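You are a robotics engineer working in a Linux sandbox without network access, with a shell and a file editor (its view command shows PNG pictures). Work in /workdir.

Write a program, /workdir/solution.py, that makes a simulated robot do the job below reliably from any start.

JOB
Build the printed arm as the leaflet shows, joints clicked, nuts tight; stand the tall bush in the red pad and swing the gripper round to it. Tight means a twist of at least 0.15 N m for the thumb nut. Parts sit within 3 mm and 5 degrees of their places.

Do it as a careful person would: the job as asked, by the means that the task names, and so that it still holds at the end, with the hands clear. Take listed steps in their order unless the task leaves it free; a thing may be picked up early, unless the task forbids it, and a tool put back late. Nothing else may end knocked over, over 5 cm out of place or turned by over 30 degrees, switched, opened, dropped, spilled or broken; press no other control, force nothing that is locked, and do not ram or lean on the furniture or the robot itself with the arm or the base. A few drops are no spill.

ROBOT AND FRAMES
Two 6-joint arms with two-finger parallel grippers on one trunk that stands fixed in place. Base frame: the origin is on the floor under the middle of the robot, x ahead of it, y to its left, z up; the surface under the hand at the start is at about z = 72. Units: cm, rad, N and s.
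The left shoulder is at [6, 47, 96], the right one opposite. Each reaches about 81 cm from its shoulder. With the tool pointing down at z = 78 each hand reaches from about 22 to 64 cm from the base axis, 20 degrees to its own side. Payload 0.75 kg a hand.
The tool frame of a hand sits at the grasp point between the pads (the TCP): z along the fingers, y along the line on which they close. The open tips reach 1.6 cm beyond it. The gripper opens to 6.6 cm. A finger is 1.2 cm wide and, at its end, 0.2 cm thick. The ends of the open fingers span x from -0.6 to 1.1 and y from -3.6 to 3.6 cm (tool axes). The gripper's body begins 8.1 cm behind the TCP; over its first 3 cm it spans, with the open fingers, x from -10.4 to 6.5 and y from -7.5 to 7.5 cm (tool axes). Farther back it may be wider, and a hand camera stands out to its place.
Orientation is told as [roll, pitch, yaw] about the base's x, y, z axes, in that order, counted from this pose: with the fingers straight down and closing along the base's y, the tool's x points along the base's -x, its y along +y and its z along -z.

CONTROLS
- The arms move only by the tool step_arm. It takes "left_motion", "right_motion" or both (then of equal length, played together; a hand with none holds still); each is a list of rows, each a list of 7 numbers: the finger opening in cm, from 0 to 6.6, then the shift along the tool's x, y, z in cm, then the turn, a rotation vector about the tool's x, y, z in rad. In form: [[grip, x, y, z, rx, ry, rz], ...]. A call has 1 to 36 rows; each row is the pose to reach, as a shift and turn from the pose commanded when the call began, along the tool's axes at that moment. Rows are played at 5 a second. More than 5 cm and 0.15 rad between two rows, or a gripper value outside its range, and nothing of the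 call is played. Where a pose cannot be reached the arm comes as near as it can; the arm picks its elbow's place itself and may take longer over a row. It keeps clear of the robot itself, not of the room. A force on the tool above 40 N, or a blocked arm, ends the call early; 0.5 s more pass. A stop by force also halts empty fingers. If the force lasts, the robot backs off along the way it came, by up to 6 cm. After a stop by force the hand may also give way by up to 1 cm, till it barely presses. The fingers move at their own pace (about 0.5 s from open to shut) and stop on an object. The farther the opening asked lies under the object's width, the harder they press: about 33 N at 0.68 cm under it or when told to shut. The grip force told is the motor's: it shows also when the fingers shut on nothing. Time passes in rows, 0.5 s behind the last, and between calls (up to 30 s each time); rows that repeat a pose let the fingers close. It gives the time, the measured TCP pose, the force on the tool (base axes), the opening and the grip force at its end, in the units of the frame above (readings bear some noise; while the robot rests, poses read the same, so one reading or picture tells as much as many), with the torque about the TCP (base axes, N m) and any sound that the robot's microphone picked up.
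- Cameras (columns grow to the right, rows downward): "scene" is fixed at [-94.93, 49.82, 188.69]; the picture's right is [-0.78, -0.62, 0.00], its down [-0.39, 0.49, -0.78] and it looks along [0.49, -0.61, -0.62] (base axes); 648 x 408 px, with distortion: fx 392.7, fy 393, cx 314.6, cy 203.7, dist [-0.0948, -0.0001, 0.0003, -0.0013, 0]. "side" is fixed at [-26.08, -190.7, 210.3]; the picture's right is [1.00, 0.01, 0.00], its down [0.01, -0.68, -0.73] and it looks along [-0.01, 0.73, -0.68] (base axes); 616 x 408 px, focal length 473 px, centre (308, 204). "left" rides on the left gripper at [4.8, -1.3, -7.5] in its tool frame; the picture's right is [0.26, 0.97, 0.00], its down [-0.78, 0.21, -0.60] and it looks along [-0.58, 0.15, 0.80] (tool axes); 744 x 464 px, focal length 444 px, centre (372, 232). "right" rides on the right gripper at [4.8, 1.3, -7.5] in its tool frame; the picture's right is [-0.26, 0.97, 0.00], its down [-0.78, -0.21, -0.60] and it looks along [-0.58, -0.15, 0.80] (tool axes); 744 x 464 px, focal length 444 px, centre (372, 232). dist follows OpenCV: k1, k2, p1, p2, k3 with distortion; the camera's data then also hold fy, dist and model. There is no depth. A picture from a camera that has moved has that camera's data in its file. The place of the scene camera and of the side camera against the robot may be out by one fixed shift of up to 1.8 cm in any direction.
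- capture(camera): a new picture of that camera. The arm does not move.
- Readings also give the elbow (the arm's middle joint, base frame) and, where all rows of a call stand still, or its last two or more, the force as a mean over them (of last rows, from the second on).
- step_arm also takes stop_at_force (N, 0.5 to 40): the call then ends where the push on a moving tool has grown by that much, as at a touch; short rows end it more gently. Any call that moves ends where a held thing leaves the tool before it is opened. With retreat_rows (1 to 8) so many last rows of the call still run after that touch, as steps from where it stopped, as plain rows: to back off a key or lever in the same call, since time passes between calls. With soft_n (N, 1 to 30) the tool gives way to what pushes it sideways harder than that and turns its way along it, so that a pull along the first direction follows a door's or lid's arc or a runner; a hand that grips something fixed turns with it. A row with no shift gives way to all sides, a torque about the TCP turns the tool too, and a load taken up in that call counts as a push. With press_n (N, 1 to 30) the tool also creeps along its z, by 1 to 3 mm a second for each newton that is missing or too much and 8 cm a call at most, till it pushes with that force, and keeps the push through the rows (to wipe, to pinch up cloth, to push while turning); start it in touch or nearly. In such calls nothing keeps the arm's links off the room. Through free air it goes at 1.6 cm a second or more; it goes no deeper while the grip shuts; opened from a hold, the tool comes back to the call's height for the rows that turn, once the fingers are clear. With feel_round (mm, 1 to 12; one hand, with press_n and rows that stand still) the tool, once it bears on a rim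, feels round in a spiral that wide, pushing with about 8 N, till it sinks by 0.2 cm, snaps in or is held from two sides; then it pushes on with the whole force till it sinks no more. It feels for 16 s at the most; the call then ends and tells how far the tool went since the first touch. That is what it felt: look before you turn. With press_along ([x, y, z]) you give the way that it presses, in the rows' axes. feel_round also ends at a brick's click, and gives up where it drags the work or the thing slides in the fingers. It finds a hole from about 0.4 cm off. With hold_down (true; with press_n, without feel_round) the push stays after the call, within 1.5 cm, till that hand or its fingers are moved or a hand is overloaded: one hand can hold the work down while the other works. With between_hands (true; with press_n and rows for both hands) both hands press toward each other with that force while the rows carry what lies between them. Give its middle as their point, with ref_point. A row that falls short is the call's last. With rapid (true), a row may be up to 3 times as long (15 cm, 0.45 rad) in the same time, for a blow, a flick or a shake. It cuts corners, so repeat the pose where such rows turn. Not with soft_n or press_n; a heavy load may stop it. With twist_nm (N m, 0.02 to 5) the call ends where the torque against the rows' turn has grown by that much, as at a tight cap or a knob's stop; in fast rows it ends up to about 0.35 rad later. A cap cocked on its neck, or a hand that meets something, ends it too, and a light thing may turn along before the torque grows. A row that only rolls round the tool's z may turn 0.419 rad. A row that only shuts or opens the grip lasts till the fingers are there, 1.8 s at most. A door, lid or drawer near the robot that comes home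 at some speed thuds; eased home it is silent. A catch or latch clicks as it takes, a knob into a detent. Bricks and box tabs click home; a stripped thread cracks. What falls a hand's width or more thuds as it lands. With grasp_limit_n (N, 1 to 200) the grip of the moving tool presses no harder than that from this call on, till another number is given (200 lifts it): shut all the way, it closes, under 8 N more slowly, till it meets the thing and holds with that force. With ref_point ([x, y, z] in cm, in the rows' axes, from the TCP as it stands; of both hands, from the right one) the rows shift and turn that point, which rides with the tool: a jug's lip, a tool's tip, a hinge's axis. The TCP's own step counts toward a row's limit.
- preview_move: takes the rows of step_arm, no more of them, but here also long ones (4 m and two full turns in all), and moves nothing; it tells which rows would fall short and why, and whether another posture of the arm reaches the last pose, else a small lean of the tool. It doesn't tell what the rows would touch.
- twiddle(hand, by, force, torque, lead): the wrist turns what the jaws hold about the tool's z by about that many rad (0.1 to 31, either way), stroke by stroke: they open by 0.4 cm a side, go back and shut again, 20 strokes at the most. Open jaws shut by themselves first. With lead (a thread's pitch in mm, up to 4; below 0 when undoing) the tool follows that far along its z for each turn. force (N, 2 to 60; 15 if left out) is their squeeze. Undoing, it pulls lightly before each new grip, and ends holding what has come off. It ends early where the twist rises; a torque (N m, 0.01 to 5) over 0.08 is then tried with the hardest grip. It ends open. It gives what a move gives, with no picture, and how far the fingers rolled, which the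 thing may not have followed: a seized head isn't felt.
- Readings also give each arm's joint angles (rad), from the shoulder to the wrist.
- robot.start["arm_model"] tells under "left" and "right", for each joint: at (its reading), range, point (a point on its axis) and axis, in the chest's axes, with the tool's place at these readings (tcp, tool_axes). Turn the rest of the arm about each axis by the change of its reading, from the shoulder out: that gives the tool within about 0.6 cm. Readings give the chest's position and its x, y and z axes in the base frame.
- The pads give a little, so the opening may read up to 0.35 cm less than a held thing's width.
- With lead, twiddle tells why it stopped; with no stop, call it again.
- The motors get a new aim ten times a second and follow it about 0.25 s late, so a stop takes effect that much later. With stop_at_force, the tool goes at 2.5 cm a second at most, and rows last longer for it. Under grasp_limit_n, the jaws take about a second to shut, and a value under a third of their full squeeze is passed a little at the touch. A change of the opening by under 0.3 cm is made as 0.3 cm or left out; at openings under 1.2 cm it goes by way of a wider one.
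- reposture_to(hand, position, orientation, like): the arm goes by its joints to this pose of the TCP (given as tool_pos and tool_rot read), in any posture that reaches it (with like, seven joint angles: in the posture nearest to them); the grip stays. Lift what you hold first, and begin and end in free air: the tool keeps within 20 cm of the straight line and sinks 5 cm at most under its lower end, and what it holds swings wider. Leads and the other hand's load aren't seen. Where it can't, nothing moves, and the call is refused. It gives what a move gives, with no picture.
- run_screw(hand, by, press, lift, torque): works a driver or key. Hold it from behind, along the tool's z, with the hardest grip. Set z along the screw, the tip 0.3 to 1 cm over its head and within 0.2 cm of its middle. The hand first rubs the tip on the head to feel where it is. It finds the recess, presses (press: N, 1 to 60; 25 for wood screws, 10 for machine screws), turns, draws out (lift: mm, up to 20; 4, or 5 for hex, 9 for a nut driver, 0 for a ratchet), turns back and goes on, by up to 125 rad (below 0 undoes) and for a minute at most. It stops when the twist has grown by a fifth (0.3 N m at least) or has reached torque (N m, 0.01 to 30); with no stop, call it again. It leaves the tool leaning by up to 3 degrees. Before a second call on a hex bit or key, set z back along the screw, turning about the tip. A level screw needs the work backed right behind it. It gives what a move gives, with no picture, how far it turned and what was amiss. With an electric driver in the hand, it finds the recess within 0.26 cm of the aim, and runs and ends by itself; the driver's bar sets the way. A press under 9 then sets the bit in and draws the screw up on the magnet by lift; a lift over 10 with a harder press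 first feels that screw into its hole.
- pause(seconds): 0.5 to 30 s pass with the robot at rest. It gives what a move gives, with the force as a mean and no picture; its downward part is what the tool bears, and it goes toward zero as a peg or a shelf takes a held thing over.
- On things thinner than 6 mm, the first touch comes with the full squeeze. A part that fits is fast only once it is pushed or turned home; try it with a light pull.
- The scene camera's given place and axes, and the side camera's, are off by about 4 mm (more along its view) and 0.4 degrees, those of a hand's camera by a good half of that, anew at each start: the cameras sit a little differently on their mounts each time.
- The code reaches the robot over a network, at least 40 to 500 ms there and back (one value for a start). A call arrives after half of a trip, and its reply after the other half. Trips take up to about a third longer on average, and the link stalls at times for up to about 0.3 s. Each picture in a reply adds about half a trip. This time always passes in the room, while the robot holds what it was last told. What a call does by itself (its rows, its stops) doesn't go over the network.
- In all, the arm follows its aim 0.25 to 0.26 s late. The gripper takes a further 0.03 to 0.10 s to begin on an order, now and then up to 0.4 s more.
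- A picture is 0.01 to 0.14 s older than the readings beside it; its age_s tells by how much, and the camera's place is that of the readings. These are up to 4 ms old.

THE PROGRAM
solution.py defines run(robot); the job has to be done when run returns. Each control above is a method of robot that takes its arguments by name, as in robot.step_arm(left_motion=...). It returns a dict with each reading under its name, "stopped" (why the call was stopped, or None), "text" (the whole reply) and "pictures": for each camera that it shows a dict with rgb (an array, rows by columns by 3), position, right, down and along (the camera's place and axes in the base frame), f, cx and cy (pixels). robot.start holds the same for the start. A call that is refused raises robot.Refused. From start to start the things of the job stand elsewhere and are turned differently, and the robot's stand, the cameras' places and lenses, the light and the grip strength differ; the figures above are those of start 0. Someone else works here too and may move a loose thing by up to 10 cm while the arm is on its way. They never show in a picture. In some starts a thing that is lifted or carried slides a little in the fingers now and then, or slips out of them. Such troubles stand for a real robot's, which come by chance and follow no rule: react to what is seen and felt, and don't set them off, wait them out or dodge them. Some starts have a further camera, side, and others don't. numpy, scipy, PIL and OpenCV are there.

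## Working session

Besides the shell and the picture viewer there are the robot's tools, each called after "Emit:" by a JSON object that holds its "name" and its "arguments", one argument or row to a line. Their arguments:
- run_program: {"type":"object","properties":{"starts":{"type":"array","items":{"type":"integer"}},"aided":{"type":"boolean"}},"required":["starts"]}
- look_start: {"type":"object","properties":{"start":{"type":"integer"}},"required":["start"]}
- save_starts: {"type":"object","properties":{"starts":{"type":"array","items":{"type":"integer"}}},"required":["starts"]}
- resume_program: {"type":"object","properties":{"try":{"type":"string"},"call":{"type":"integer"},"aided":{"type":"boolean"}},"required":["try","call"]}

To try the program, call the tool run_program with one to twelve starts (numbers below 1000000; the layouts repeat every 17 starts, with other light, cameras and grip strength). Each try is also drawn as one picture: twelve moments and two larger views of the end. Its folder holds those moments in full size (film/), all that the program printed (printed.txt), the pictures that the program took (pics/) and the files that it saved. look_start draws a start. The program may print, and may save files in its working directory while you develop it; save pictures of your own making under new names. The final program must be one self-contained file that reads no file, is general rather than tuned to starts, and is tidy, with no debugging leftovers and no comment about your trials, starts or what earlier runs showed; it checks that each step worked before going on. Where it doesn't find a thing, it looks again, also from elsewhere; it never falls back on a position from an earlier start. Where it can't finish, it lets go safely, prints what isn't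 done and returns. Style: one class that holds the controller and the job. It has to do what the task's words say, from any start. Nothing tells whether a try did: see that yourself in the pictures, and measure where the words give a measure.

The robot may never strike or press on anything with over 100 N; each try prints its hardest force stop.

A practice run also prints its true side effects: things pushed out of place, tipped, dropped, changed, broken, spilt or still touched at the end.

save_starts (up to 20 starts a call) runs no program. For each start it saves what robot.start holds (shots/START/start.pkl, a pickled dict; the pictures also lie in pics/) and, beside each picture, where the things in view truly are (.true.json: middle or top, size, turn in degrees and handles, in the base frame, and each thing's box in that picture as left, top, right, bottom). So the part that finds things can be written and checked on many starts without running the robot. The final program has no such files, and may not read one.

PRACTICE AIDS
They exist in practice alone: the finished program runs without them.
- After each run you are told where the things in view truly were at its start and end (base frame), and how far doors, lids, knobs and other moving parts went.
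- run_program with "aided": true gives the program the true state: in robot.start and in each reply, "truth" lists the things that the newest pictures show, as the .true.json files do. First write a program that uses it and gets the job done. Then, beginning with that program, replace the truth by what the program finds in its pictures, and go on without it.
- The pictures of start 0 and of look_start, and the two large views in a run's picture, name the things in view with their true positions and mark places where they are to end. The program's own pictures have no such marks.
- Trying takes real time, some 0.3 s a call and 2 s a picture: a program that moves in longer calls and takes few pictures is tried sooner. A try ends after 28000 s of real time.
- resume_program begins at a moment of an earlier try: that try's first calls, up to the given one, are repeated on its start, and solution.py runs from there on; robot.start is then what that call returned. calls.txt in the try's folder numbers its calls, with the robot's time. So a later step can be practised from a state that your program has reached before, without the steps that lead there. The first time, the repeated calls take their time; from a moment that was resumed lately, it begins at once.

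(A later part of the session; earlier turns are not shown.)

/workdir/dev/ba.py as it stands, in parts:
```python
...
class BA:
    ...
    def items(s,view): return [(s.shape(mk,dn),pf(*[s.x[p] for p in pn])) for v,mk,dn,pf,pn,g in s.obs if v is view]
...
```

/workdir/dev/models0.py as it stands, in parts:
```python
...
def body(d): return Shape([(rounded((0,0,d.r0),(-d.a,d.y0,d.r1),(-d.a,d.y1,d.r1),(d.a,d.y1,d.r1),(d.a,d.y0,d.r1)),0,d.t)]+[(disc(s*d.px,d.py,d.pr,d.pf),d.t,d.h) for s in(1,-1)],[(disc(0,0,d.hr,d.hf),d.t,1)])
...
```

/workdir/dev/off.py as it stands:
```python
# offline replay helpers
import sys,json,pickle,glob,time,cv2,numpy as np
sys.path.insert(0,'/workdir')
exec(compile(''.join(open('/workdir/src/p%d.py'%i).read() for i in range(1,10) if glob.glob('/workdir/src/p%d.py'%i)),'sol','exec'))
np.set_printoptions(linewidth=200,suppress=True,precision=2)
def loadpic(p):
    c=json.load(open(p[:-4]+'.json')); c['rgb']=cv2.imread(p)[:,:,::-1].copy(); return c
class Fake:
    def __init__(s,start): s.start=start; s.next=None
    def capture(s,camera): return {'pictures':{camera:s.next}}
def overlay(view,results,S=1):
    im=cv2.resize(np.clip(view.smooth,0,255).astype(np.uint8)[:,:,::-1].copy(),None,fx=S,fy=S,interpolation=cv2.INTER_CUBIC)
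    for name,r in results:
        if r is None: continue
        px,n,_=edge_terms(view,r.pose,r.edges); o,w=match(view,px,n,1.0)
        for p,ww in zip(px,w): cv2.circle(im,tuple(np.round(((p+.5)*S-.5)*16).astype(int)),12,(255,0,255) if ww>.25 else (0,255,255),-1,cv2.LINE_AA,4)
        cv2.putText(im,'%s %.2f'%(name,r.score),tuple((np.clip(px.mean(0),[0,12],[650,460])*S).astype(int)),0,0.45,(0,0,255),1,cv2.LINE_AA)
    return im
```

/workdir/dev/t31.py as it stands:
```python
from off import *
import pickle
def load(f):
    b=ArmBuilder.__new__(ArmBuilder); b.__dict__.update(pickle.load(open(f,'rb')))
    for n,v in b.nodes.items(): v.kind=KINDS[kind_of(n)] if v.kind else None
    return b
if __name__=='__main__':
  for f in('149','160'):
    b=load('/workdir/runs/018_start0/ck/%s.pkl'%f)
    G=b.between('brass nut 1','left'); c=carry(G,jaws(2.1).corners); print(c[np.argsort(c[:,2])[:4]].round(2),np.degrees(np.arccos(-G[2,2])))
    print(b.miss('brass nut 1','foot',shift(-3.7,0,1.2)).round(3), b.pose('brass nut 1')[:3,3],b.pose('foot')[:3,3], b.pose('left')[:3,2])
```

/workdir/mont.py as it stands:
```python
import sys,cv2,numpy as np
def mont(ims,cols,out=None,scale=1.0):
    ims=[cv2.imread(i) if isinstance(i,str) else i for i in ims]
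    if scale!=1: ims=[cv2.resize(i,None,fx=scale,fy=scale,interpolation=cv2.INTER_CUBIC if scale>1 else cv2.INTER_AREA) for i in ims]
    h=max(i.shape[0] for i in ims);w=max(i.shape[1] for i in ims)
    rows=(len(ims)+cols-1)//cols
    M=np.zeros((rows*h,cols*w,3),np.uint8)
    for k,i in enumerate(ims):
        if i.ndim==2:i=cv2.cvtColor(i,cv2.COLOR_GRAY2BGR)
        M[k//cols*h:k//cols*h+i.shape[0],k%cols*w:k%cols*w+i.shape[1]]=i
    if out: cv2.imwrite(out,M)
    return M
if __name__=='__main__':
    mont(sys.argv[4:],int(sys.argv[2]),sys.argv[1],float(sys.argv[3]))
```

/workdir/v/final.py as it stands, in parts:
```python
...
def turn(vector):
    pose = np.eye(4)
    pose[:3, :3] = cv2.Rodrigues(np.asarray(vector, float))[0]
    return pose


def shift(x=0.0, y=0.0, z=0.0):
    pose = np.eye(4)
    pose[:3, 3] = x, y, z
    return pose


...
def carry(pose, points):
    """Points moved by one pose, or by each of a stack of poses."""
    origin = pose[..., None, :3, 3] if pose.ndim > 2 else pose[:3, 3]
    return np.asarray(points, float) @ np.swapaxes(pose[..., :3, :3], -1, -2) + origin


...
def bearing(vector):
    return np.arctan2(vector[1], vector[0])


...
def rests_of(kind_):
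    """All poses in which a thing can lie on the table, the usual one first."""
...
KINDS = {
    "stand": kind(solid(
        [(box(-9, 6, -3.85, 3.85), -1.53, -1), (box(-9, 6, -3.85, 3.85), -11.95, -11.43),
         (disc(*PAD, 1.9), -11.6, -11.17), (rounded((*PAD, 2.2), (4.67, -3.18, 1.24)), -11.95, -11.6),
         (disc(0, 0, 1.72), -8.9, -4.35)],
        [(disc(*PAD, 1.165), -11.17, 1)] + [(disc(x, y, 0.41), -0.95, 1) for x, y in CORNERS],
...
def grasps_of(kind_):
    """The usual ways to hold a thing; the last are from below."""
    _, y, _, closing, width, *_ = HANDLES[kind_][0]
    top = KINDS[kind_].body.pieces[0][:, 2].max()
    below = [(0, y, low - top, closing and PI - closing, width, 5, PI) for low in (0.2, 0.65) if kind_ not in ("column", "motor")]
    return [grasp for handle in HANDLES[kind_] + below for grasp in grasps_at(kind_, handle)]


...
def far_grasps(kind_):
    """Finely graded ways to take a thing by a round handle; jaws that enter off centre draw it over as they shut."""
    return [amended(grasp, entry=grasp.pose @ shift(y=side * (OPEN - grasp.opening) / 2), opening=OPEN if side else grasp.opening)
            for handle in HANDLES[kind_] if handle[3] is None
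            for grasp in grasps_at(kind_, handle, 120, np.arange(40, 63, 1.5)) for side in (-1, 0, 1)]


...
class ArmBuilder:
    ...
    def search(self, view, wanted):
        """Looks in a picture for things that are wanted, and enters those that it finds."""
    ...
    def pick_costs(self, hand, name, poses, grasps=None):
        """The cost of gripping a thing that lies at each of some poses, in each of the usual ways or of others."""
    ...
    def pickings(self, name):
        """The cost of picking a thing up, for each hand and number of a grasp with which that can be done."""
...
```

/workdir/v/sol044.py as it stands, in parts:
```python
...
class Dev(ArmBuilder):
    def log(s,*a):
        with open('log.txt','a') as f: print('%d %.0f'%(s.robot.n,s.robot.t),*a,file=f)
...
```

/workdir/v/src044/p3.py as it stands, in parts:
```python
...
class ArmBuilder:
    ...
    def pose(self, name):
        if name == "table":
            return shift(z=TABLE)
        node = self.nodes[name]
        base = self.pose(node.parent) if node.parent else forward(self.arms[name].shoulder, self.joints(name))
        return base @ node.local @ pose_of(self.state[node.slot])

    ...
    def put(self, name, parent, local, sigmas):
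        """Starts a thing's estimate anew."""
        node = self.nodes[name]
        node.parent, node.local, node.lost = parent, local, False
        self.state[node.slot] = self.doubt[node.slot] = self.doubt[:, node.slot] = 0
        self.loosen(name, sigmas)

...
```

View /workdir/v/m.png

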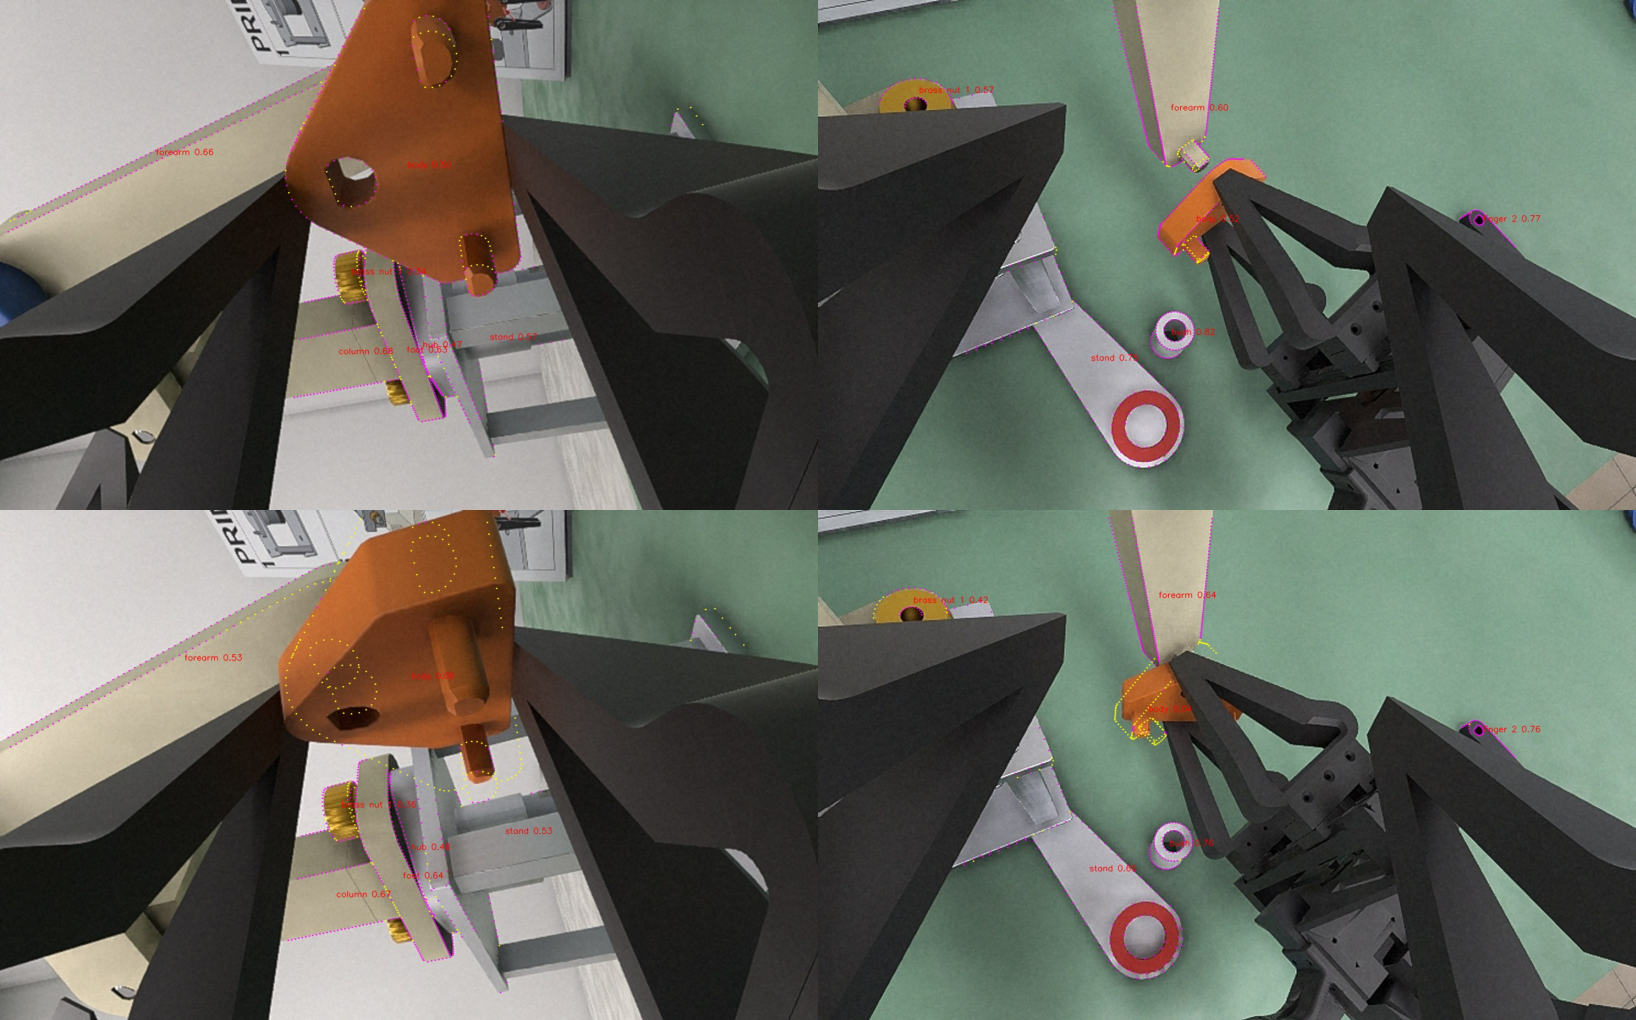

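```bash
cd /workdir; cat > dev/entries.py <<'E'
import glob,sys,re,collections
import numpy as np
tab=collections.defaultdict(list)
for f in sorted(sum((glob.glob('/workdir/runs/%s*/log.txt'%p) for p in sys.argv[1:]),[])):
    kind=None;n=0
    for l in open(f):
        m=re.search(r'CHECKPOINT picked (.*?)( \d)?$',l.strip())
        if m: kind=m.group(1); n=0; c=l.split()[0]
        if ' above ' in l: n+=1
        if (' released [' in l or "doesn't go on" in l) and n: tab[kind].append((n+.5*('go on' in l),f.split('/')[-2].replace('_start',':')+'@'+c)); n=0
for k,v in tab.items(): print(k,len(v),[x for x in v if x[0]>1])
E
python dev/entries.py 035 038 039 04; awk '$1>=2015 && $1<=2056' runs/044_start116/log.txt | cut -c1-150 | head -50
```

```text
foot 37 [(3.0, '038:20@40'), (2.0, '044:107@99')]
brass nut 73 [(2.0, '035:3@81'), (2.0, '035:8@301'), (2.0, '038:21@81'), (2.0, '038:24@351')]
column 34 []
bracket 33 [(2.0, '035:9@585')]
motor 29 []
clamp 30 [(2.0, '038:12@819'), (2.0, '038:18@780')]
black nut 56 [(2.0, '038:15@774'), (2.0, '038:26@841'), (2.0, '044:116@851')]
upper arm 27 [(3.0, '035:11@1545'), (4.0, '035:5@1472'), (8.5, '035:8@1203'), (4.5, '038:21@1246'), (2.0, '044:110@1182')]
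forearm 25 []
cap 25 []
body 25 [(4.5, '044:109@2240'), (2.5, '044:116@2022')]
finger 49 [(4.5, '038:12@1744'), (4.5, '038:12@1953'), (4.5, '038:12@2083'), (4.5, '038:12@2220')]
bush 22 [(2.0, '042:12@1814'), (2.0, '043:16@2098'), (2.0, '044:105@2264'), (6.0, '044:108@1562')]
None 2 []
2015 3004      adv 10.7 [-0.39 -1.23 -0.  ] rest [-1. -8.  1.  7. -2. -6.]
2016 3005      adv 8.7 [-0.54 -0.8  -0.  ] rest [ 1. -7.  3.  3. -4. -3.]
2017 3006      adv 4.4 [ 0.59 -0.2   0.  ] rest [ -1. -11.   4.   5.  -6.  -7.]
2018 3008      adv 1.9 [0.65 0.75 0.  ] rest [ -1. -10.   5.   4. -13.  -6.]
2019 3009      adv -0.2 [-0.67 -0.79 -0.  ] rest [  0. -10.   4.   2.  -7.  -4.]
2022 3012   picked  open 4.07 inhand [-1.3 -0.1  0.2  0.2 -0.2 -0.1]
2022 3012 CHECKPOINT picked body
2025 3021      adv 32.0 [-0.02  0.06 -0.54] rest [-2. -7. -1. -3.  0.  1.]
2026 3023      adv 30.3 [-0.38  1.43  2.19] rest [-0. -6. -4. -3.  6.  3.]
2027 3024      adv 27.2 [ 0.04 -0.16 -0.49] rest [ 2. -2. -7.  5.  9.  2.]
2028 3026      adv 23.7 [-0.07  0.23 -0.53] rest [ 2. -3. -4.  4.  7. -0.]
2029 3027      adv 21.4 [ 0.03 -0.07  0.37] rest [ 0. -6. -4.  2.  2. -5.]
2030 3028      adv 18.5 [-0.06  0.26  1.29] rest [ 1. -7. -2.  0.  7.  1.]
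2031 3028   above [ 0.7 -1.1 18.6 -0.2 -0.2  0.4] sd [0.4 1.  0.7 0.6 0.5 0.3] hub 1.1 [48.2, -18.2, 81.8] y-74.0 t89
2031 3028      adv 18.6 [-0.03  0.16  1.06] rest [ 1. -7. -2.  0.  7.  1.]
2032 3029      adv 15.1 [ 0.07 -0.27 -0.75] rest [-1. -9.  2. -3.  1.  2.]
2033 3031      adv 12.3 [ 0.03 -0.04  1.45] rest [  4. -11.  -1.   8.   3.  -0.]
2034 3032      adv 11.5 [-0.12  0.51  1.97] rest [  0. -11.  -7.   3.   1.  -3.]
2035 3033      adv 10.7 [-0.16  0.65  2.08] rest [ -3. -11. -14.  -3.  -0.  -5.]
2036 3034      adv 9.3 [-0.15  0.64  2.47] rest [ -6. -13. -18. -10.  -1.  -7.]
2037 3035      adv 8.8 [-0.18  0.72  2.08] rest [ -9. -12. -24. -15.   0.  -8.]
2038 3036      adv 8.0 [-0.19  0.78  2.39] rest [ -8. -13. -28. -12.   1. -11.]
2039 3037      adv 7.6 [-0.19  0.77  2.45] rest [ -7. -15. -30. -10.   2. -11.]
2039 3037   lowered [ 1.4 -2.4  7.6 -0.2  0.1  0.1] 
2040 3039   bear 2 [ 1.6 -2.7  6.5 -0.3 -0.1  0.3] F [-26. -16.  -0.]
2041 3040   bear 2 [ 1.6 -2.7  6.  -0.3 -0.1  0.4] F [-28. -17.   1.]
2042 3041   bear 5 [ 1.7 -2.9  4.8 -0.4 -0.2  0.4] F [-32. -19.   2.]
2043 3042   bear 5 [ 1.7 -3.1  4.4 -0.5 -0.2  0.4] F [-32. -19.  -1.]
2044 3043   bear 10 [ 0.3 -0.8 -2.3 -0.3  0.   0.5] F [-18.  -9.  -6.]
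2045 3045   bear 10 [ 0.4 -1.3 -4.9 -0.6  0.   0.7] F [-31. -17.  -0.]
2046 3046    ! step_arm stopped in row 2 (right hand): the force on the tool passed its limit at 40 N (the readings are from after the stop); the comm
2046 3046   bear 10 [-0.2 -1.8 -4.8 -0.7 -0.1  0.6] F [-9. -4.  3.]
2048 3047   looked [-0.7  0.7 -1.4 -0.9 -0.6  0.9] sd [0.6 0.3 3.1 0.8 1.8 0.7] hub 1.8 [50.0, -17.7, 81.7] y-71.0 t99
2049 3049   bear 10 [-0.5  0.6 -2.5 -0.8 -0.1  1. ] F [-20.  -6.  -3.]
2050 3050   bear 10 [-0.5  0.6 -2.6 -0.8 -0.   1. ] F [-22.  -8.  -1.]
2051 3054   rock 10 [-0.9  1.3 -3.7 -0.6  0.4  0.1] F [-15.  -6.  -2.]
2052 3055   bear 13 [-0.8  1.2 -4.  -0.6  0.4  0.2] F [-22. -10.  -0.]
2053 3059   rock 13 [-0.8  0.9 -4.8 -0.4  0.4  0.1] F [-18.  -5.  -7.]
2054 3060   bear 16 [-0.6  0.9 -5.1 -0.5  0.4  0.1] F [-26. -10.  -5.]
2055 3064   rock 16 [-0.7  0.8 -5.4 -0.3  0.5  0.2] F [-21.  -7.  -6.]
2056 3066   bear 19 [-0.6  0.6 -5.9 -0.5  0.4  0.2] F [-30. -12.  -5.]
```

```bash
cd /workdir; awk '$1>=560' runs/044_start106/log.txt | grep -v " adv " | cut -c1-170 | head -12;  awk '$1>=583' runs/044_start106/fits.txt | grep -o "^[0-9]* [a-z]*\|bracket?* [^;]*" | tr '\n' ' '; echo; awk '$1>=1562 && $1<=1660' runs/044_start108/log.txt | grep -v " adv " | cut -c1-150 | head -40; ls runs/044_start106/ov | tail -8 | tr '\n' ' '; ls runs/044_start106/film | tail -2
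```

```text
560 899    ! step_arm heard: snap ['heard']
560 899   bear 10 [ 0.6  0.9 -0.3  0.5 -0.6 -0.1] F [ 8. -9. 16.]
563 901   looked [-0.5  0.3 -0.2 -0.2  0.2  0.1] sd [0.6 0.4 0.5 0.3 0.3 0.3] hub 0.3 [52.5, 0.4, 90.0] y-75.0 t0
567 905   released [-0.2  0.2 -0.3 -0.3  0.  -0.1] sd [0.4 0.2 0.2 0.3 0.3 0.3] hub 0.4 [52.5, 0.4, 90.0] y-75.0 t0
567 905 CHECKPOINT released column
567 905   score 0.59 [-0.2  0.2 -0.3 -0.3  0.  -0.1] 
567 905 CHECKPOINT step 4 real 981 cpu 64
567 905   plan  bracket to column 3.8 left w5.2 t48 r0
581 927   picked  open 5.15 inhand [ 0.2  0.   0.1 -0.2  0.2  0. ]
581 927 CHECKPOINT picked bracket
582 930    ! step_arm stopped in row 9 (left hand): the held thing left the tool; the commanded pose is now the measured one ['stopped in row 9 (left hand)']
582 930   SETBACK the bracket slipped out of the left hand
587 right 589 right 591 right 593 right 595 right 597 right bracket? 0.45 n253 sc3.0 su4.2 
1562 2546   picked  open 1.92 inhand [ 0.2 -0.2 -0.2 -0.1 -0.5 -0.1]
1562 2546 CHECKPOINT picked bush
1569 2554   above [ 0.6 -0.1 11.8 -0.3  0.2 -0. ] sd [0.4 0.3 0.3 0.2 0.3 1. ] hub 0.8 [40.8, -6.6, 75.3] y-106.0 t1
1576 2564   lowered [ 3.2  2.7  4.6  0.1 -0.2  0.3] 
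1577 2565   bear 2 [ 2.4  2.2  4.3  0.5 -0.3  0.5] F [ 7. 11.  5.]
1579 2566   looked [ 2.3  2.3  4.6  0.5 -0.2  0.8] sd [0.4 0.3 0.3 0.3 0.4 1.1] hub 0.6 [41.0, -6.4, 74.6] y-105.0 t1
1581 2568   above [-3.2 -4.5  9.1 -1.   0.7 -0. ] sd [0.4 0.3 0.3 0.3 0.4 1.5] hub 0.8 [40.5, -7.1, 75.1] y-105.0 t2
1586 2576   lowered [ 1.2  2.2  4.2  0.  -0.4  0.1] 
1587 2578   bear 2 [ 1.4  2.3  4.2  0.3 -0.5  0.5] F [5. 9. 2.]
1589 2579   looked [ 2.5  3.7  4.6  0.8 -0.6  0.8] sd [0.4 0.3 0.3 0.3 0.4 1.5] hub 0.6 [40.9, -6.2, 74.6] y-105.0 t1
1595 2586   above [-1.9  1.1 11.8  0.9 -0.1  1.3] sd [0.4 0.3 0.3 0.3 0.4 1.7] hub 0.7 [40.6, -6.6, 75.3] y-104.0 t1
1601 2594   lowered [ 1.4  1.6  4.1 -0.2 -0.1  0.4] 
1602 2596   bear 2 [ 1.5  1.6  4.   0.4 -0.3  0.4] F [ 4. 10.  5.]
1604 2597   looked [ 1.7  2.3  4.5  0.6 -0.2  0.6] sd [0.4 0.3 0.3 0.3 0.4 1.7] hub 0.7 [40.9, -6.4, 74.6] y-105.0 t1
1608 2602   above [-0.1  0.2 11.8  0.6  0.2  0.3] sd [0.4 0.3 0.3 0.3 0.4 1.8] hub 0.8 [40.8, -6.6, 75.3] y-105.0 t1
1616 2613   lowered [ 2.4  2.   4.4 -0.1 -0.3  0.1] 
1617 2614   bear 2 [ 2.4  2.1  4.3  0.7 -0.4  0.1] F [4. 8. 6.]
1619 2616   looked [ 2.2  2.3  4.4  0.6 -0.4  0.3] sd [0.4 0.3 0.3 0.3 0.4 1.7] hub 0.7 [40.9, -6.4, 74.6] y-105.0 t1
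1621 2618   above [-2.2 -4.2 11.3 -0.7  0.5 -0.1] sd [0.4 0.3 0.3 0.3 0.4 1.9] hub 0.9 [40.6, -7.0, 75.3] y-105.0 t1
1628 2627   lowered [ 2.   1.8  4.  -0.1 -0.4 -0.2] 
1629 2628   bear 2 [ 2.2  2.   4.   0.5 -0.5  0.2] F [3. 7. 4.]
1631 2630   looked [ 2.7  2.5  4.4  0.7 -0.5  0.9] sd [0.4 0.3 0.3 0.3 0.4 1.8] hub 0.7 [41.0, -6.3, 74.6] y-104.0 t1
1636 2636   above [-1.4 -0.7 11.3  0.1  1.  -0.1] sd [0.4 0.3 0.3 0.3 0.4 1.9] hub 0.8 [40.7, -6.7, 75.3] y-105.0 t2
1640 2642   lowered [ 1.   0.5  1.4  0.   0.  -0.1] 
1641 2643   bear 2 [ 1.2  0.3  0.2  0.2 -0.1  0.3] F [ 5. 10.  3.]
1642 2644   bear 2 [ 1.2  0.3  0.2  0.2 -0.1  0.3] F [1. 2. 5.]
1644 2645   looked [1.1 0.7 0.6 0.2 0.2 0.9] sd [0.5 0.3 0.3 0.3 0.4 1.9] hub 0.8 [40.9, -6.5, 74.2] y-104.0 t1
1647 2649   released [ 0.9  0.8  0.5  0.2 -0.2  1.4] sd [0.5 0.3 0.4 0.3 0.5 2. ] hub 0.8 [40.9, -6.5, 74.2] y-104.0 t0
1647 2649 CHECKPOINT released bush
1647 2649   score 0.76 [ 0.9  0.8  0.5  0.2 -0.2  1.4] 
1647 2649 CHECKPOINT step 16 real 2987 cpu 169
1647 2649   swing right 1.3 w3.8 t80 r3 span 28 go -46.2 [-0.  0. -0.  0. -0.  0.] 
1659 2672   swung -14.3 -13.7 go -31.8 [ 0.  0. -0. -0. -0.  0.] 
0572.jpg 0581.jpg 0587.jpg 0589.jpg 0591.jpg 0593.jpg 0595.jpg 0597.jpg 10_830s.png
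11_960s.png
```

```bash
cd /workdir; grep "plan  bush" runs/044_start108/log.txt; awk '$1>=1605 && $1<=1630' runs/044_start108/log.txt | cut -c1-100 | head -32; python - <<'E'
import json
for l in open('/workdir/runs/044_start108/leads.txt'):
    r=json.loads(l)
    if 1609<=r[0]<=1614: print(r[0],[round(x,2) for x in r[5]],[round(1000*x) for x in r[6]],[round(1000*x) for x in r[7]])
E
python mont.py v/m.png 2 0.5 runs/044_start106/ov/0597.jpg runs/044_start106/film/11_960s.png
```

```text
1548 2522   plan  bush to stand 1.9 right w2.1 t35 r0
1605 2599      adv 12.3 [ 1.38  4.82 -0.  ] rest [ -1. -18.  -4.   3.  -4.  -2.]
1606 2601      adv 12.8 [ 0.23  1.55 -0.  ] rest [ -0. -17.  -1.  -2.  -9.   1.]
1607 2602      adv 11.5 [ 0.53 -0.11  0.  ] rest [  1. -16.  -2.  -6.  -4.   3.]
1608 2602   above [-0.1  0.2 11.8  0.6  0.2  0.3] sd [0.4 0.3 0.3 0.3 0.4 1.8] hub 0.8 [40.8, -6.6, 
1608 2602      adv 11.8 [ 0.14 -0.21  0.  ] rest [ -1. -18.  -4.   3.  -4.  -2.]
1609 2604      adv 11.3 [-0.01 -0.4   0.  ] rest [  1. -16.   1.  -8.  -8.   6.]
1610 2605      adv 8.3 [-0.18  0.89 -0.  ] rest [  0. -16.  -2.   1.  -6.  -1.]
1611 2606      adv 8.0 [ 0.85 -2.28  0.  ] rest [ -2. -12.   2.  -6.  -7.   4.]
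1612 2608      adv 6.1 [ 0.15 -0.85  0.  ] rest [ -2. -10.   2.  -5.  -7.  10.]
1613 2609      adv 4.3 [-0.34 -1.68  0.  ] rest [-2. -7.  1. -2. -3.  5.]
1614 2610      adv 4.2 [-1.1  -1.95  0.  ] rest [-3. -3.  2.  3. -4. -1.]
1615 2612      adv 4.4 [-1.83 -2.19 -0.  ] rest [-4. -0.  6.  7. -6.  2.]
1616 2613      adv 4.4 [-2.03 -2.35 -0.  ] rest [-4.  3. 11. 10. -9.  6.]
1616 2613   lowered [ 2.4  2.   4.4 -0.1 -0.3  0.1] 
1617 2614   bear 2 [ 2.4  2.1  4.3  0.7 -0.4  0.1] F [4. 8. 6.]
1619 2616   looked [ 2.2  2.3  4.4  0.6 -0.4  0.3] sd [0.4 0.3 0.3 0.3 0.4 1.7] hub 0.7 [40.9, -6.4,
1620 2618      adv 11.2 [ 1.75  4.47 -0.  ] rest [ -1. -15.  -8.   2.   1.   2.]
1621 2618   above [-2.2 -4.2 11.3 -0.7  0.5 -0.1] sd [0.4 0.3 0.3 0.3 0.4 1.9] hub 0.9 [40.6, -7.0, 
1621 2618      adv 11.3 [ 1.49  4.48 -0.  ] rest [ -1. -15.  -8.   2.   1.   2.]
1622 2620      adv 9.7 [ 0.47  1.34 -0.  ] rest [ -0. -13.  -7.  -3.  -0.   1.]
1623 2621      adv 9.3 [ 0.04 -0.33  0.  ] rest [ -1. -12.  -0.  -9.  -7.   8.]
1624 2622      adv 7.4 [-0.29  0.83 -0.  ] rest [  0. -12.   1.  -8.  -9.   5.]
1625 2624      adv 4.2 [-0.98 -0.65 -0.  ] rest [ -0. -14.   2.  -1.  -6.  -0.]
1626 2625      adv 4.0 [-1.38 -1.83 -0.  ] rest [-0. -9.  3.  2. -4.  1.]
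1627 2626      adv 4.0 [-1.48 -2.   -0.  ] rest [ 1. -4.  4.  2. -2.  4.]
1628 2627      adv 4.0 [-1.71 -2.16 -0.  ] rest [ -2.  -3.  13.   5. -13.   3.]
1628 2627   lowered [ 2.   1.8  4.  -0.1 -0.4 -0.2] 
1629 2628   bear 2 [ 2.2  2.   4.   0.5 -0.5  0.2] F [3. 7. 4.]
1609 [1.07, 0.78, 1.49, -0.82, 0.81, 1.83] [-3, -3, 6, 0, -12, 4] [-2, -28, 8, -10, -10, 8]
1610 [1.07, 0.78, 1.51, -0.84, 0.79, 1.85] [0, 1, 16, -24, -17, 19] [-2, -28, 5, 0, -8, 1]
1611 [1.08, 0.8, 1.48, -0.83, 0.82, 1.84] [8, 14, -28, 13, 27, -7] [1, 0, -5, -5, -5, 2]
1612 [1.08, 0.81, 1.48, -0.83, 0.83, 1.84] [0, 7, -6, -2, 7, -7] [1, 2, -5, -7, -5, 8]
1613 [1.08, 0.81, 1.48, -0.84, 0.82, 1.85] [0, 4, -1, -4, -5, 12] [-5, 5, -6, -3, -5, 7]
1614 [1.08, 0.81, 1.47, -0.84, 0.82, 1.85] [1, 3, -3, -5, 2, 6] [-6, 9, -5, 1, -2, 1]
```

View /workdir/v/m.png

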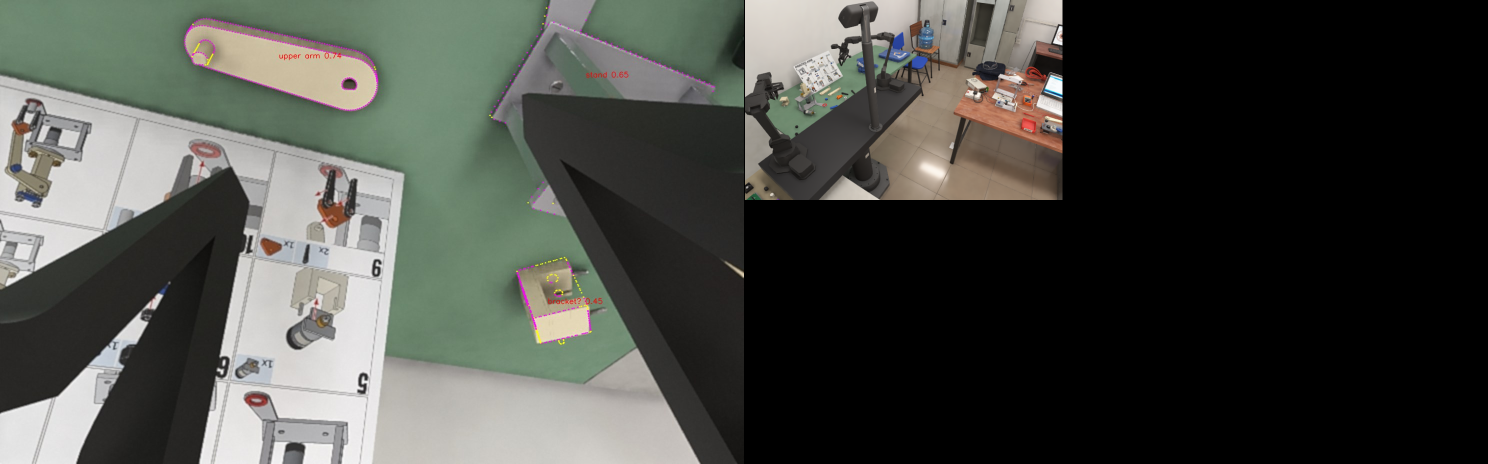

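```bash
cd /workdir/dev; cat > t56.py <<'E'
from t31 import *
b=load('/workdir/runs/044_start106/ck/581.pkl'); sort=KINDS['bracket']
for i,r in enumerate(rests_of('bracket')):
    c=carry(r,sort.body.centre); print(i,c.round(2),r[2,:3].round(2))
    if abs(r[2,0])>.9:
        for yaw in (80,91,100):
            ax=bearing(r[:3,2]); P=shift(72.3,11.9)@turn((np.radians(yaw)-ax)*Z)@shift(-c[0],-c[1])@r
            b.put('bracket','table',P,np.zeros(6)); p=b.pickings('bracket'); G=grasps_of('bracket')
            far=b.pick_costs('left','bracket',[b.pose('bracket')],far_grasps('bracket'))[0]
            print('  ',yaw,[(round(c,1),G[n].width,round(np.degrees(G[n].tilt))) for (h,n),c in p.items()],(far<np.inf).sum())
E
python t56.py 2>&1 | head -20; sed -n 258,322p ../src/p3.py
```

```text
0 [0.   0.   3.62] [0. 0. 1.]
1 [0.   3.62 2.6 ] [-0. -1.  0.]
2 [ 0.   -3.62  2.6 ] [0. 1. 0.]
3 [3.62 0.   3.1 ] [-1.  0.  0.]
   80 [(np.float64(4.3), 0.5, 62)] 56
   91 [(np.float64(4.1), 0.5, 55), (np.float64(4.4), 0.5, 55), (np.float64(4.2), 0.5, 80), (np.float64(4.8), 0.5, 62), (np.float64(5.1), 0.5, 62), (np.float64(5.2), 0.5, 70)] 419
   100 [(np.float64(4.8), 0.5, 42), (np.float64(4.8), 0.5, 42), (np.float64(4.2), 0.5, 48), (np.float64(4.4), 0.5, 48), (np.float64(4.7), 0.5, 55), (np.float64(4.1), 0.5, 70), (np.float64(4.5), 0.5, 42), (np.float64(4.6), 0.5, 42), (np.float64(4.1), 0.5, 48), (np.float64(4.4), 0.5, 48), (np.float64(4.2), 0.5, 55), (np.float64(4.6), 0.5, 55), (np.float64(4.3), 0.5, 62), (np.float64(4.6), 0.5, 62), (np.float64(4.7), 0.5, 70), (np.float64(5.4), 0.5, 70)] 637
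4 [-3.62  0.    3.1 ] [1. 0. 0.]
   80 [] 0
   91 [(np.float64(4.4), 0.5, 55)] 212
   100 [(np.float64(5.1), 0.5, 42), (np.float64(4.4), 0.5, 48), (np.float64(4.6), 0.5, 48), (np.float64(4.2), 0.5, 70), (np.float64(4.6), 0.5, 48), (np.float64(4.8), 0.5, 48), (np.float64(4.5), 0.5, 55), (np.float64(4.8), 0.5, 55), (np.float64(4.7), 0.5, 62), (np.float64(5.2), 0.5, 62)] 435

    def calibrate(self, view):
        """Learns how the camera sits on its hand from the edges of the jaws."""
        body = jaws(round(self.arms[view.hand].opening, 2))
        result = fit(view, self.between(view.camera, view.hand), lambda pose: self.shown(view, body, pose, []),
                     self.doubt_between(view.camera, view.hand))
        if result and result.score > GOOD:
            self.learn(view.camera, view.hand, result.pose, result.info, result.pull)
            self.arms[view.hand].calibrated = True
        self.report(view, view.hand, result)

    def sightings(self, view, sort, rests):
        """Fits of a sort of thing in those parts of a picture that nothing known takes up."""
        camera = self.pose(view.camera)
        others = self.blockers(camera, view.hand)
        view.unclaimed = np.ones_like(view.free)
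        for body, pose, margin in others:
            mask = view.free if margin else view.unclaimed
            mask &= ~grown(silhouette(view, body, pose), 4)
        axes, found = adjoint(inverse(camera)) @ self.rates(view.camera), []
        for rest in rests:
            for pose in guesses(view, camera, sort, rest):
                back = adjoint(inverse(pose)) @ axes
                flat = adjoint(inverse(rest)) * np.multiply(ON_TABLE, [1, 1, 1, 1, 1, 0.01 if on_end(sort, rest) else 1])
                flat[:, 5] *= min(1, 5 * sort.step / sort.body.radius)
                doubt = anchored(back @ self.doubt @ back.T + flat @ flat.T, pose, sort.spot, sort.step)
                result = fit(view, pose, lambda at: self.shown(view, sort.body, at, others), doubt)
                if result:
                    result.rest = rest
                    found.append(result)
        return found

    def search(self, view, wanted):
        """Looks in a picture for things that are wanted, and enters those that it finds."""
        found = []
        for kind_ in dict.fromkeys(map(kind_of, wanted)):
            rests = max((self.rests[name] for name in wanted if kind_of(name) == kind_), key=len)
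            found += [(kind_, result) for result in self.sightings(view, KINDS[kind_], rests)]
        for kind_, result in sorted(found, key=lambda entry: -entry[1].score):
            sort = KINDS[kind_]
            names = [name for name in wanted if kind_of(name) == kind_ and name not in self.things()]
            shares = stands_out(view, sort, result.pose)
            if (names and result.score > sort.score and np.all(np.greater(shares, (sort.sighted, sort.filled, sort.bare)))
                    and self.vacant(sort.body, self.pose(view.camera) @ result.pose)):
                self.report(view, kind_ + "?", result)
                self.enter(view, names[0], result)
                view.unclaimed &= ~grown(silhouette(view, sort.body, result.pose), 4)

    def vacant(self, body, pose):
        middle = carry(pose, body.pieces[0].mean(0))
        return all(distance(self.nodes[name].kind.body, carry(inverse(self.pose(name)), middle)) > 0.3 for name in self.things())

    def enter(self, view, name, result):
        """Takes a thing that was found on the table into the estimate."""
        sort, rest = KINDS[kind_of(name)], result.rest
        pose = self.between("table", view.camera) @ result.pose @ inverse(rest)
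        local = shift(*pose[:2, 3]) @ turn(bearing(pose[:3, 0]) * Z) @ rest
        if name not in self.nodes:
            self.add(name, "table", local, np.zeros(6), sort)
        self.put(name, "table", local, np.zeros(6))
        self.loosen(name, ON_TABLE * [4, 4, 1, 1, 1, 0.01 if on_end(sort, rest) else 1], inverse(rest))
        if name != "leaflet":
            self.learn(view.camera, name, result.pose, result.info, result.pull)
        if name == "stand":
            self.add("hub", "stand", HUB_START, [0.02, 0.02, 0.02, 0.002, 0.002, 0.03], KINDS["hub"])
```

```bash
cd /workdir; cat > dev/entries2.py <<'E'
import glob,sys,re,collections
import numpy as np
FREE={'foot':21.5,'brass nut':11.5,'column':13,'bracket':13,'clamp':19.5,'black nut':9.5,'upper arm':12,'forearm':21,'cap':9,'body':12,'finger':12,'bush':4.5}
tab=collections.defaultdict(list)
for f in sorted(sum((glob.glob('/workdir/runs/%s*/log.txt'%p) for p in sys.argv[1:]),[])):
    kind=None;cur=None;adv=[]
    for l in open(f):
        m=re.search(r'CHECKPOINT picked (.*?)( \d)?$',l.strip())
        if m: kind=m.group(1)
        if ' above ' in l or "go on" in l or ' released [' in l:
            if cur: tab[kind].append(cur+['OK' if 'released' in l else 'no'])
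            cur=None; adv=[]
        m=re.search(r'adv (\S+) \[(.*?)\]',l)
        if m: adv.append((float(m.group(1)),np.linalg.norm([float(x) for x in m.group(2).split()])))
        if ' lowered ' in l and kind in FREE:
            near=np.inf; st=0; stop=None
            for left,side in adv:
                st+=1
                if left<near-max(.8,2*side): st=0; near=left
                if st>=2: stop=(round(left-FREE[kind],1),round(side,1)); break
            cur=[stop]
for k,v in tab.items():
    print(k,len(v),'through',sum(x[0] is None and x[1]=='OK' for x in v),'/',sum(x[0] is None for x in v),' '.join('%s,%s%s'%(*x[0],'+' if x[1]=='OK' else '-') for x in v if x[0]))
E
python dev/entries2.py 038 039 04 | cut -c1-700
```

```text
foot 28 through 10 / 10 -3.1,1.4+ 2.1,1.3+ 3.7,1.5+ 4.2,2.7+ 4.1,2.5+ -1.2,3.4- 14.9,0.9- 5.0,3.1+ 2.1,1.2+ 4.1,1.4+ 4.9,1.6+ -4.1,1.3+ -1.6,1.7- 12.2,2.0+ 7.0,3.0+ 3.2,1.5+ 1.7,1.9+ -1.3,2.3+
brass nut 52 through 24 / 24 4.1,1.8+ 0.6,1.7+ 1.3,1.4+ -4.0,1.5+ 4.2,1.4+ -0.4,1.6+ 1.2,1.8+ 3.0,2.9+ -2.5,1.1- 6.7,1.8+ -3.5,0.8+ -3.6,2.6- -2.7,1.0+ 4.4,1.9+ 4.3,2.0+ -0.7,1.5+ 4.8,1.6+ 6.0,2.7+ 2.4,2.2+ 3.4,1.4+ -2.6,2.9+ 1.2,2.9+ 4.8,2.1+ 3.9,2.1+ 0.3,2.9+ 2.7,1.7+ 5.8,3.4+ -1.9,1.8+
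column 24 through 15 / 15 4.8,2.2+ -1.6,1.2+ -0.7,1.5+ 0.0,1.7+ -0.1,2.0+ -0.7,1.6+ 4.2,1.9+ -4.2,0.9+ 2.2,1.8+
bracket 23 through 17 / 17 -3.7,1.0+ 1.1,1.6+ -0.7,1.7+ 5.3,2.0+ -1.1,1.1+ -0.7,1.6+
clamp 25 through 12 / 13 -0.9,1.7- -2.3,0.8+ -0.9,2.4+ 4.8,1.6+ 4.8,1.7+ -0.8,1.7+ -1.9,2.2+ 4.1,1.0+ -4.2,2.0+ 2.2,2.3+ -0.7,1.4+ 2.4,1.6+
black nut 49 through 31 / 32 2.3,1.9+ 5.3,2.0+ 3.0,2.1+ 0.8,2.0+ 5.4,1.7+ -0.8,0.8- -1.7,0.8+ -1.2,1.6+ -0.6,1.5+ -0.7,2.8+ -0.7,1.8+ 2.6,2.1+ 4.0,1.5+ 2.5,2.0+ 5.3,1.2+ -1.4,1.9- 4.5,2.1+
upper arm 28 through 23 / 26 4.7,4.0- -0.9,3.8-
forearm 24 through 24 / 24 
cap 24 through 23 / 23 -4.5,1.4+
body 28 through 22 / 23 -3.8,1.9- -4.3,2.5- -4.8,2.5- -4.4,3.0- -0.5,2.0-
finger 60 through 43 / 58 17.3,1.8- -2.3,2.2+
bush 30 through 17 / 17 -2.8,1.1+ 2.3,2.8+ -2.7,1.4+ -0.3,3.1- 0.7,2.2- 3.9,0.7+ 0.0,2.9- 2.8,2.8- -0.3,2.4- -0.3,2.0- -0.3,2.2- -0.5,2.5- -3.3,0.8+
```

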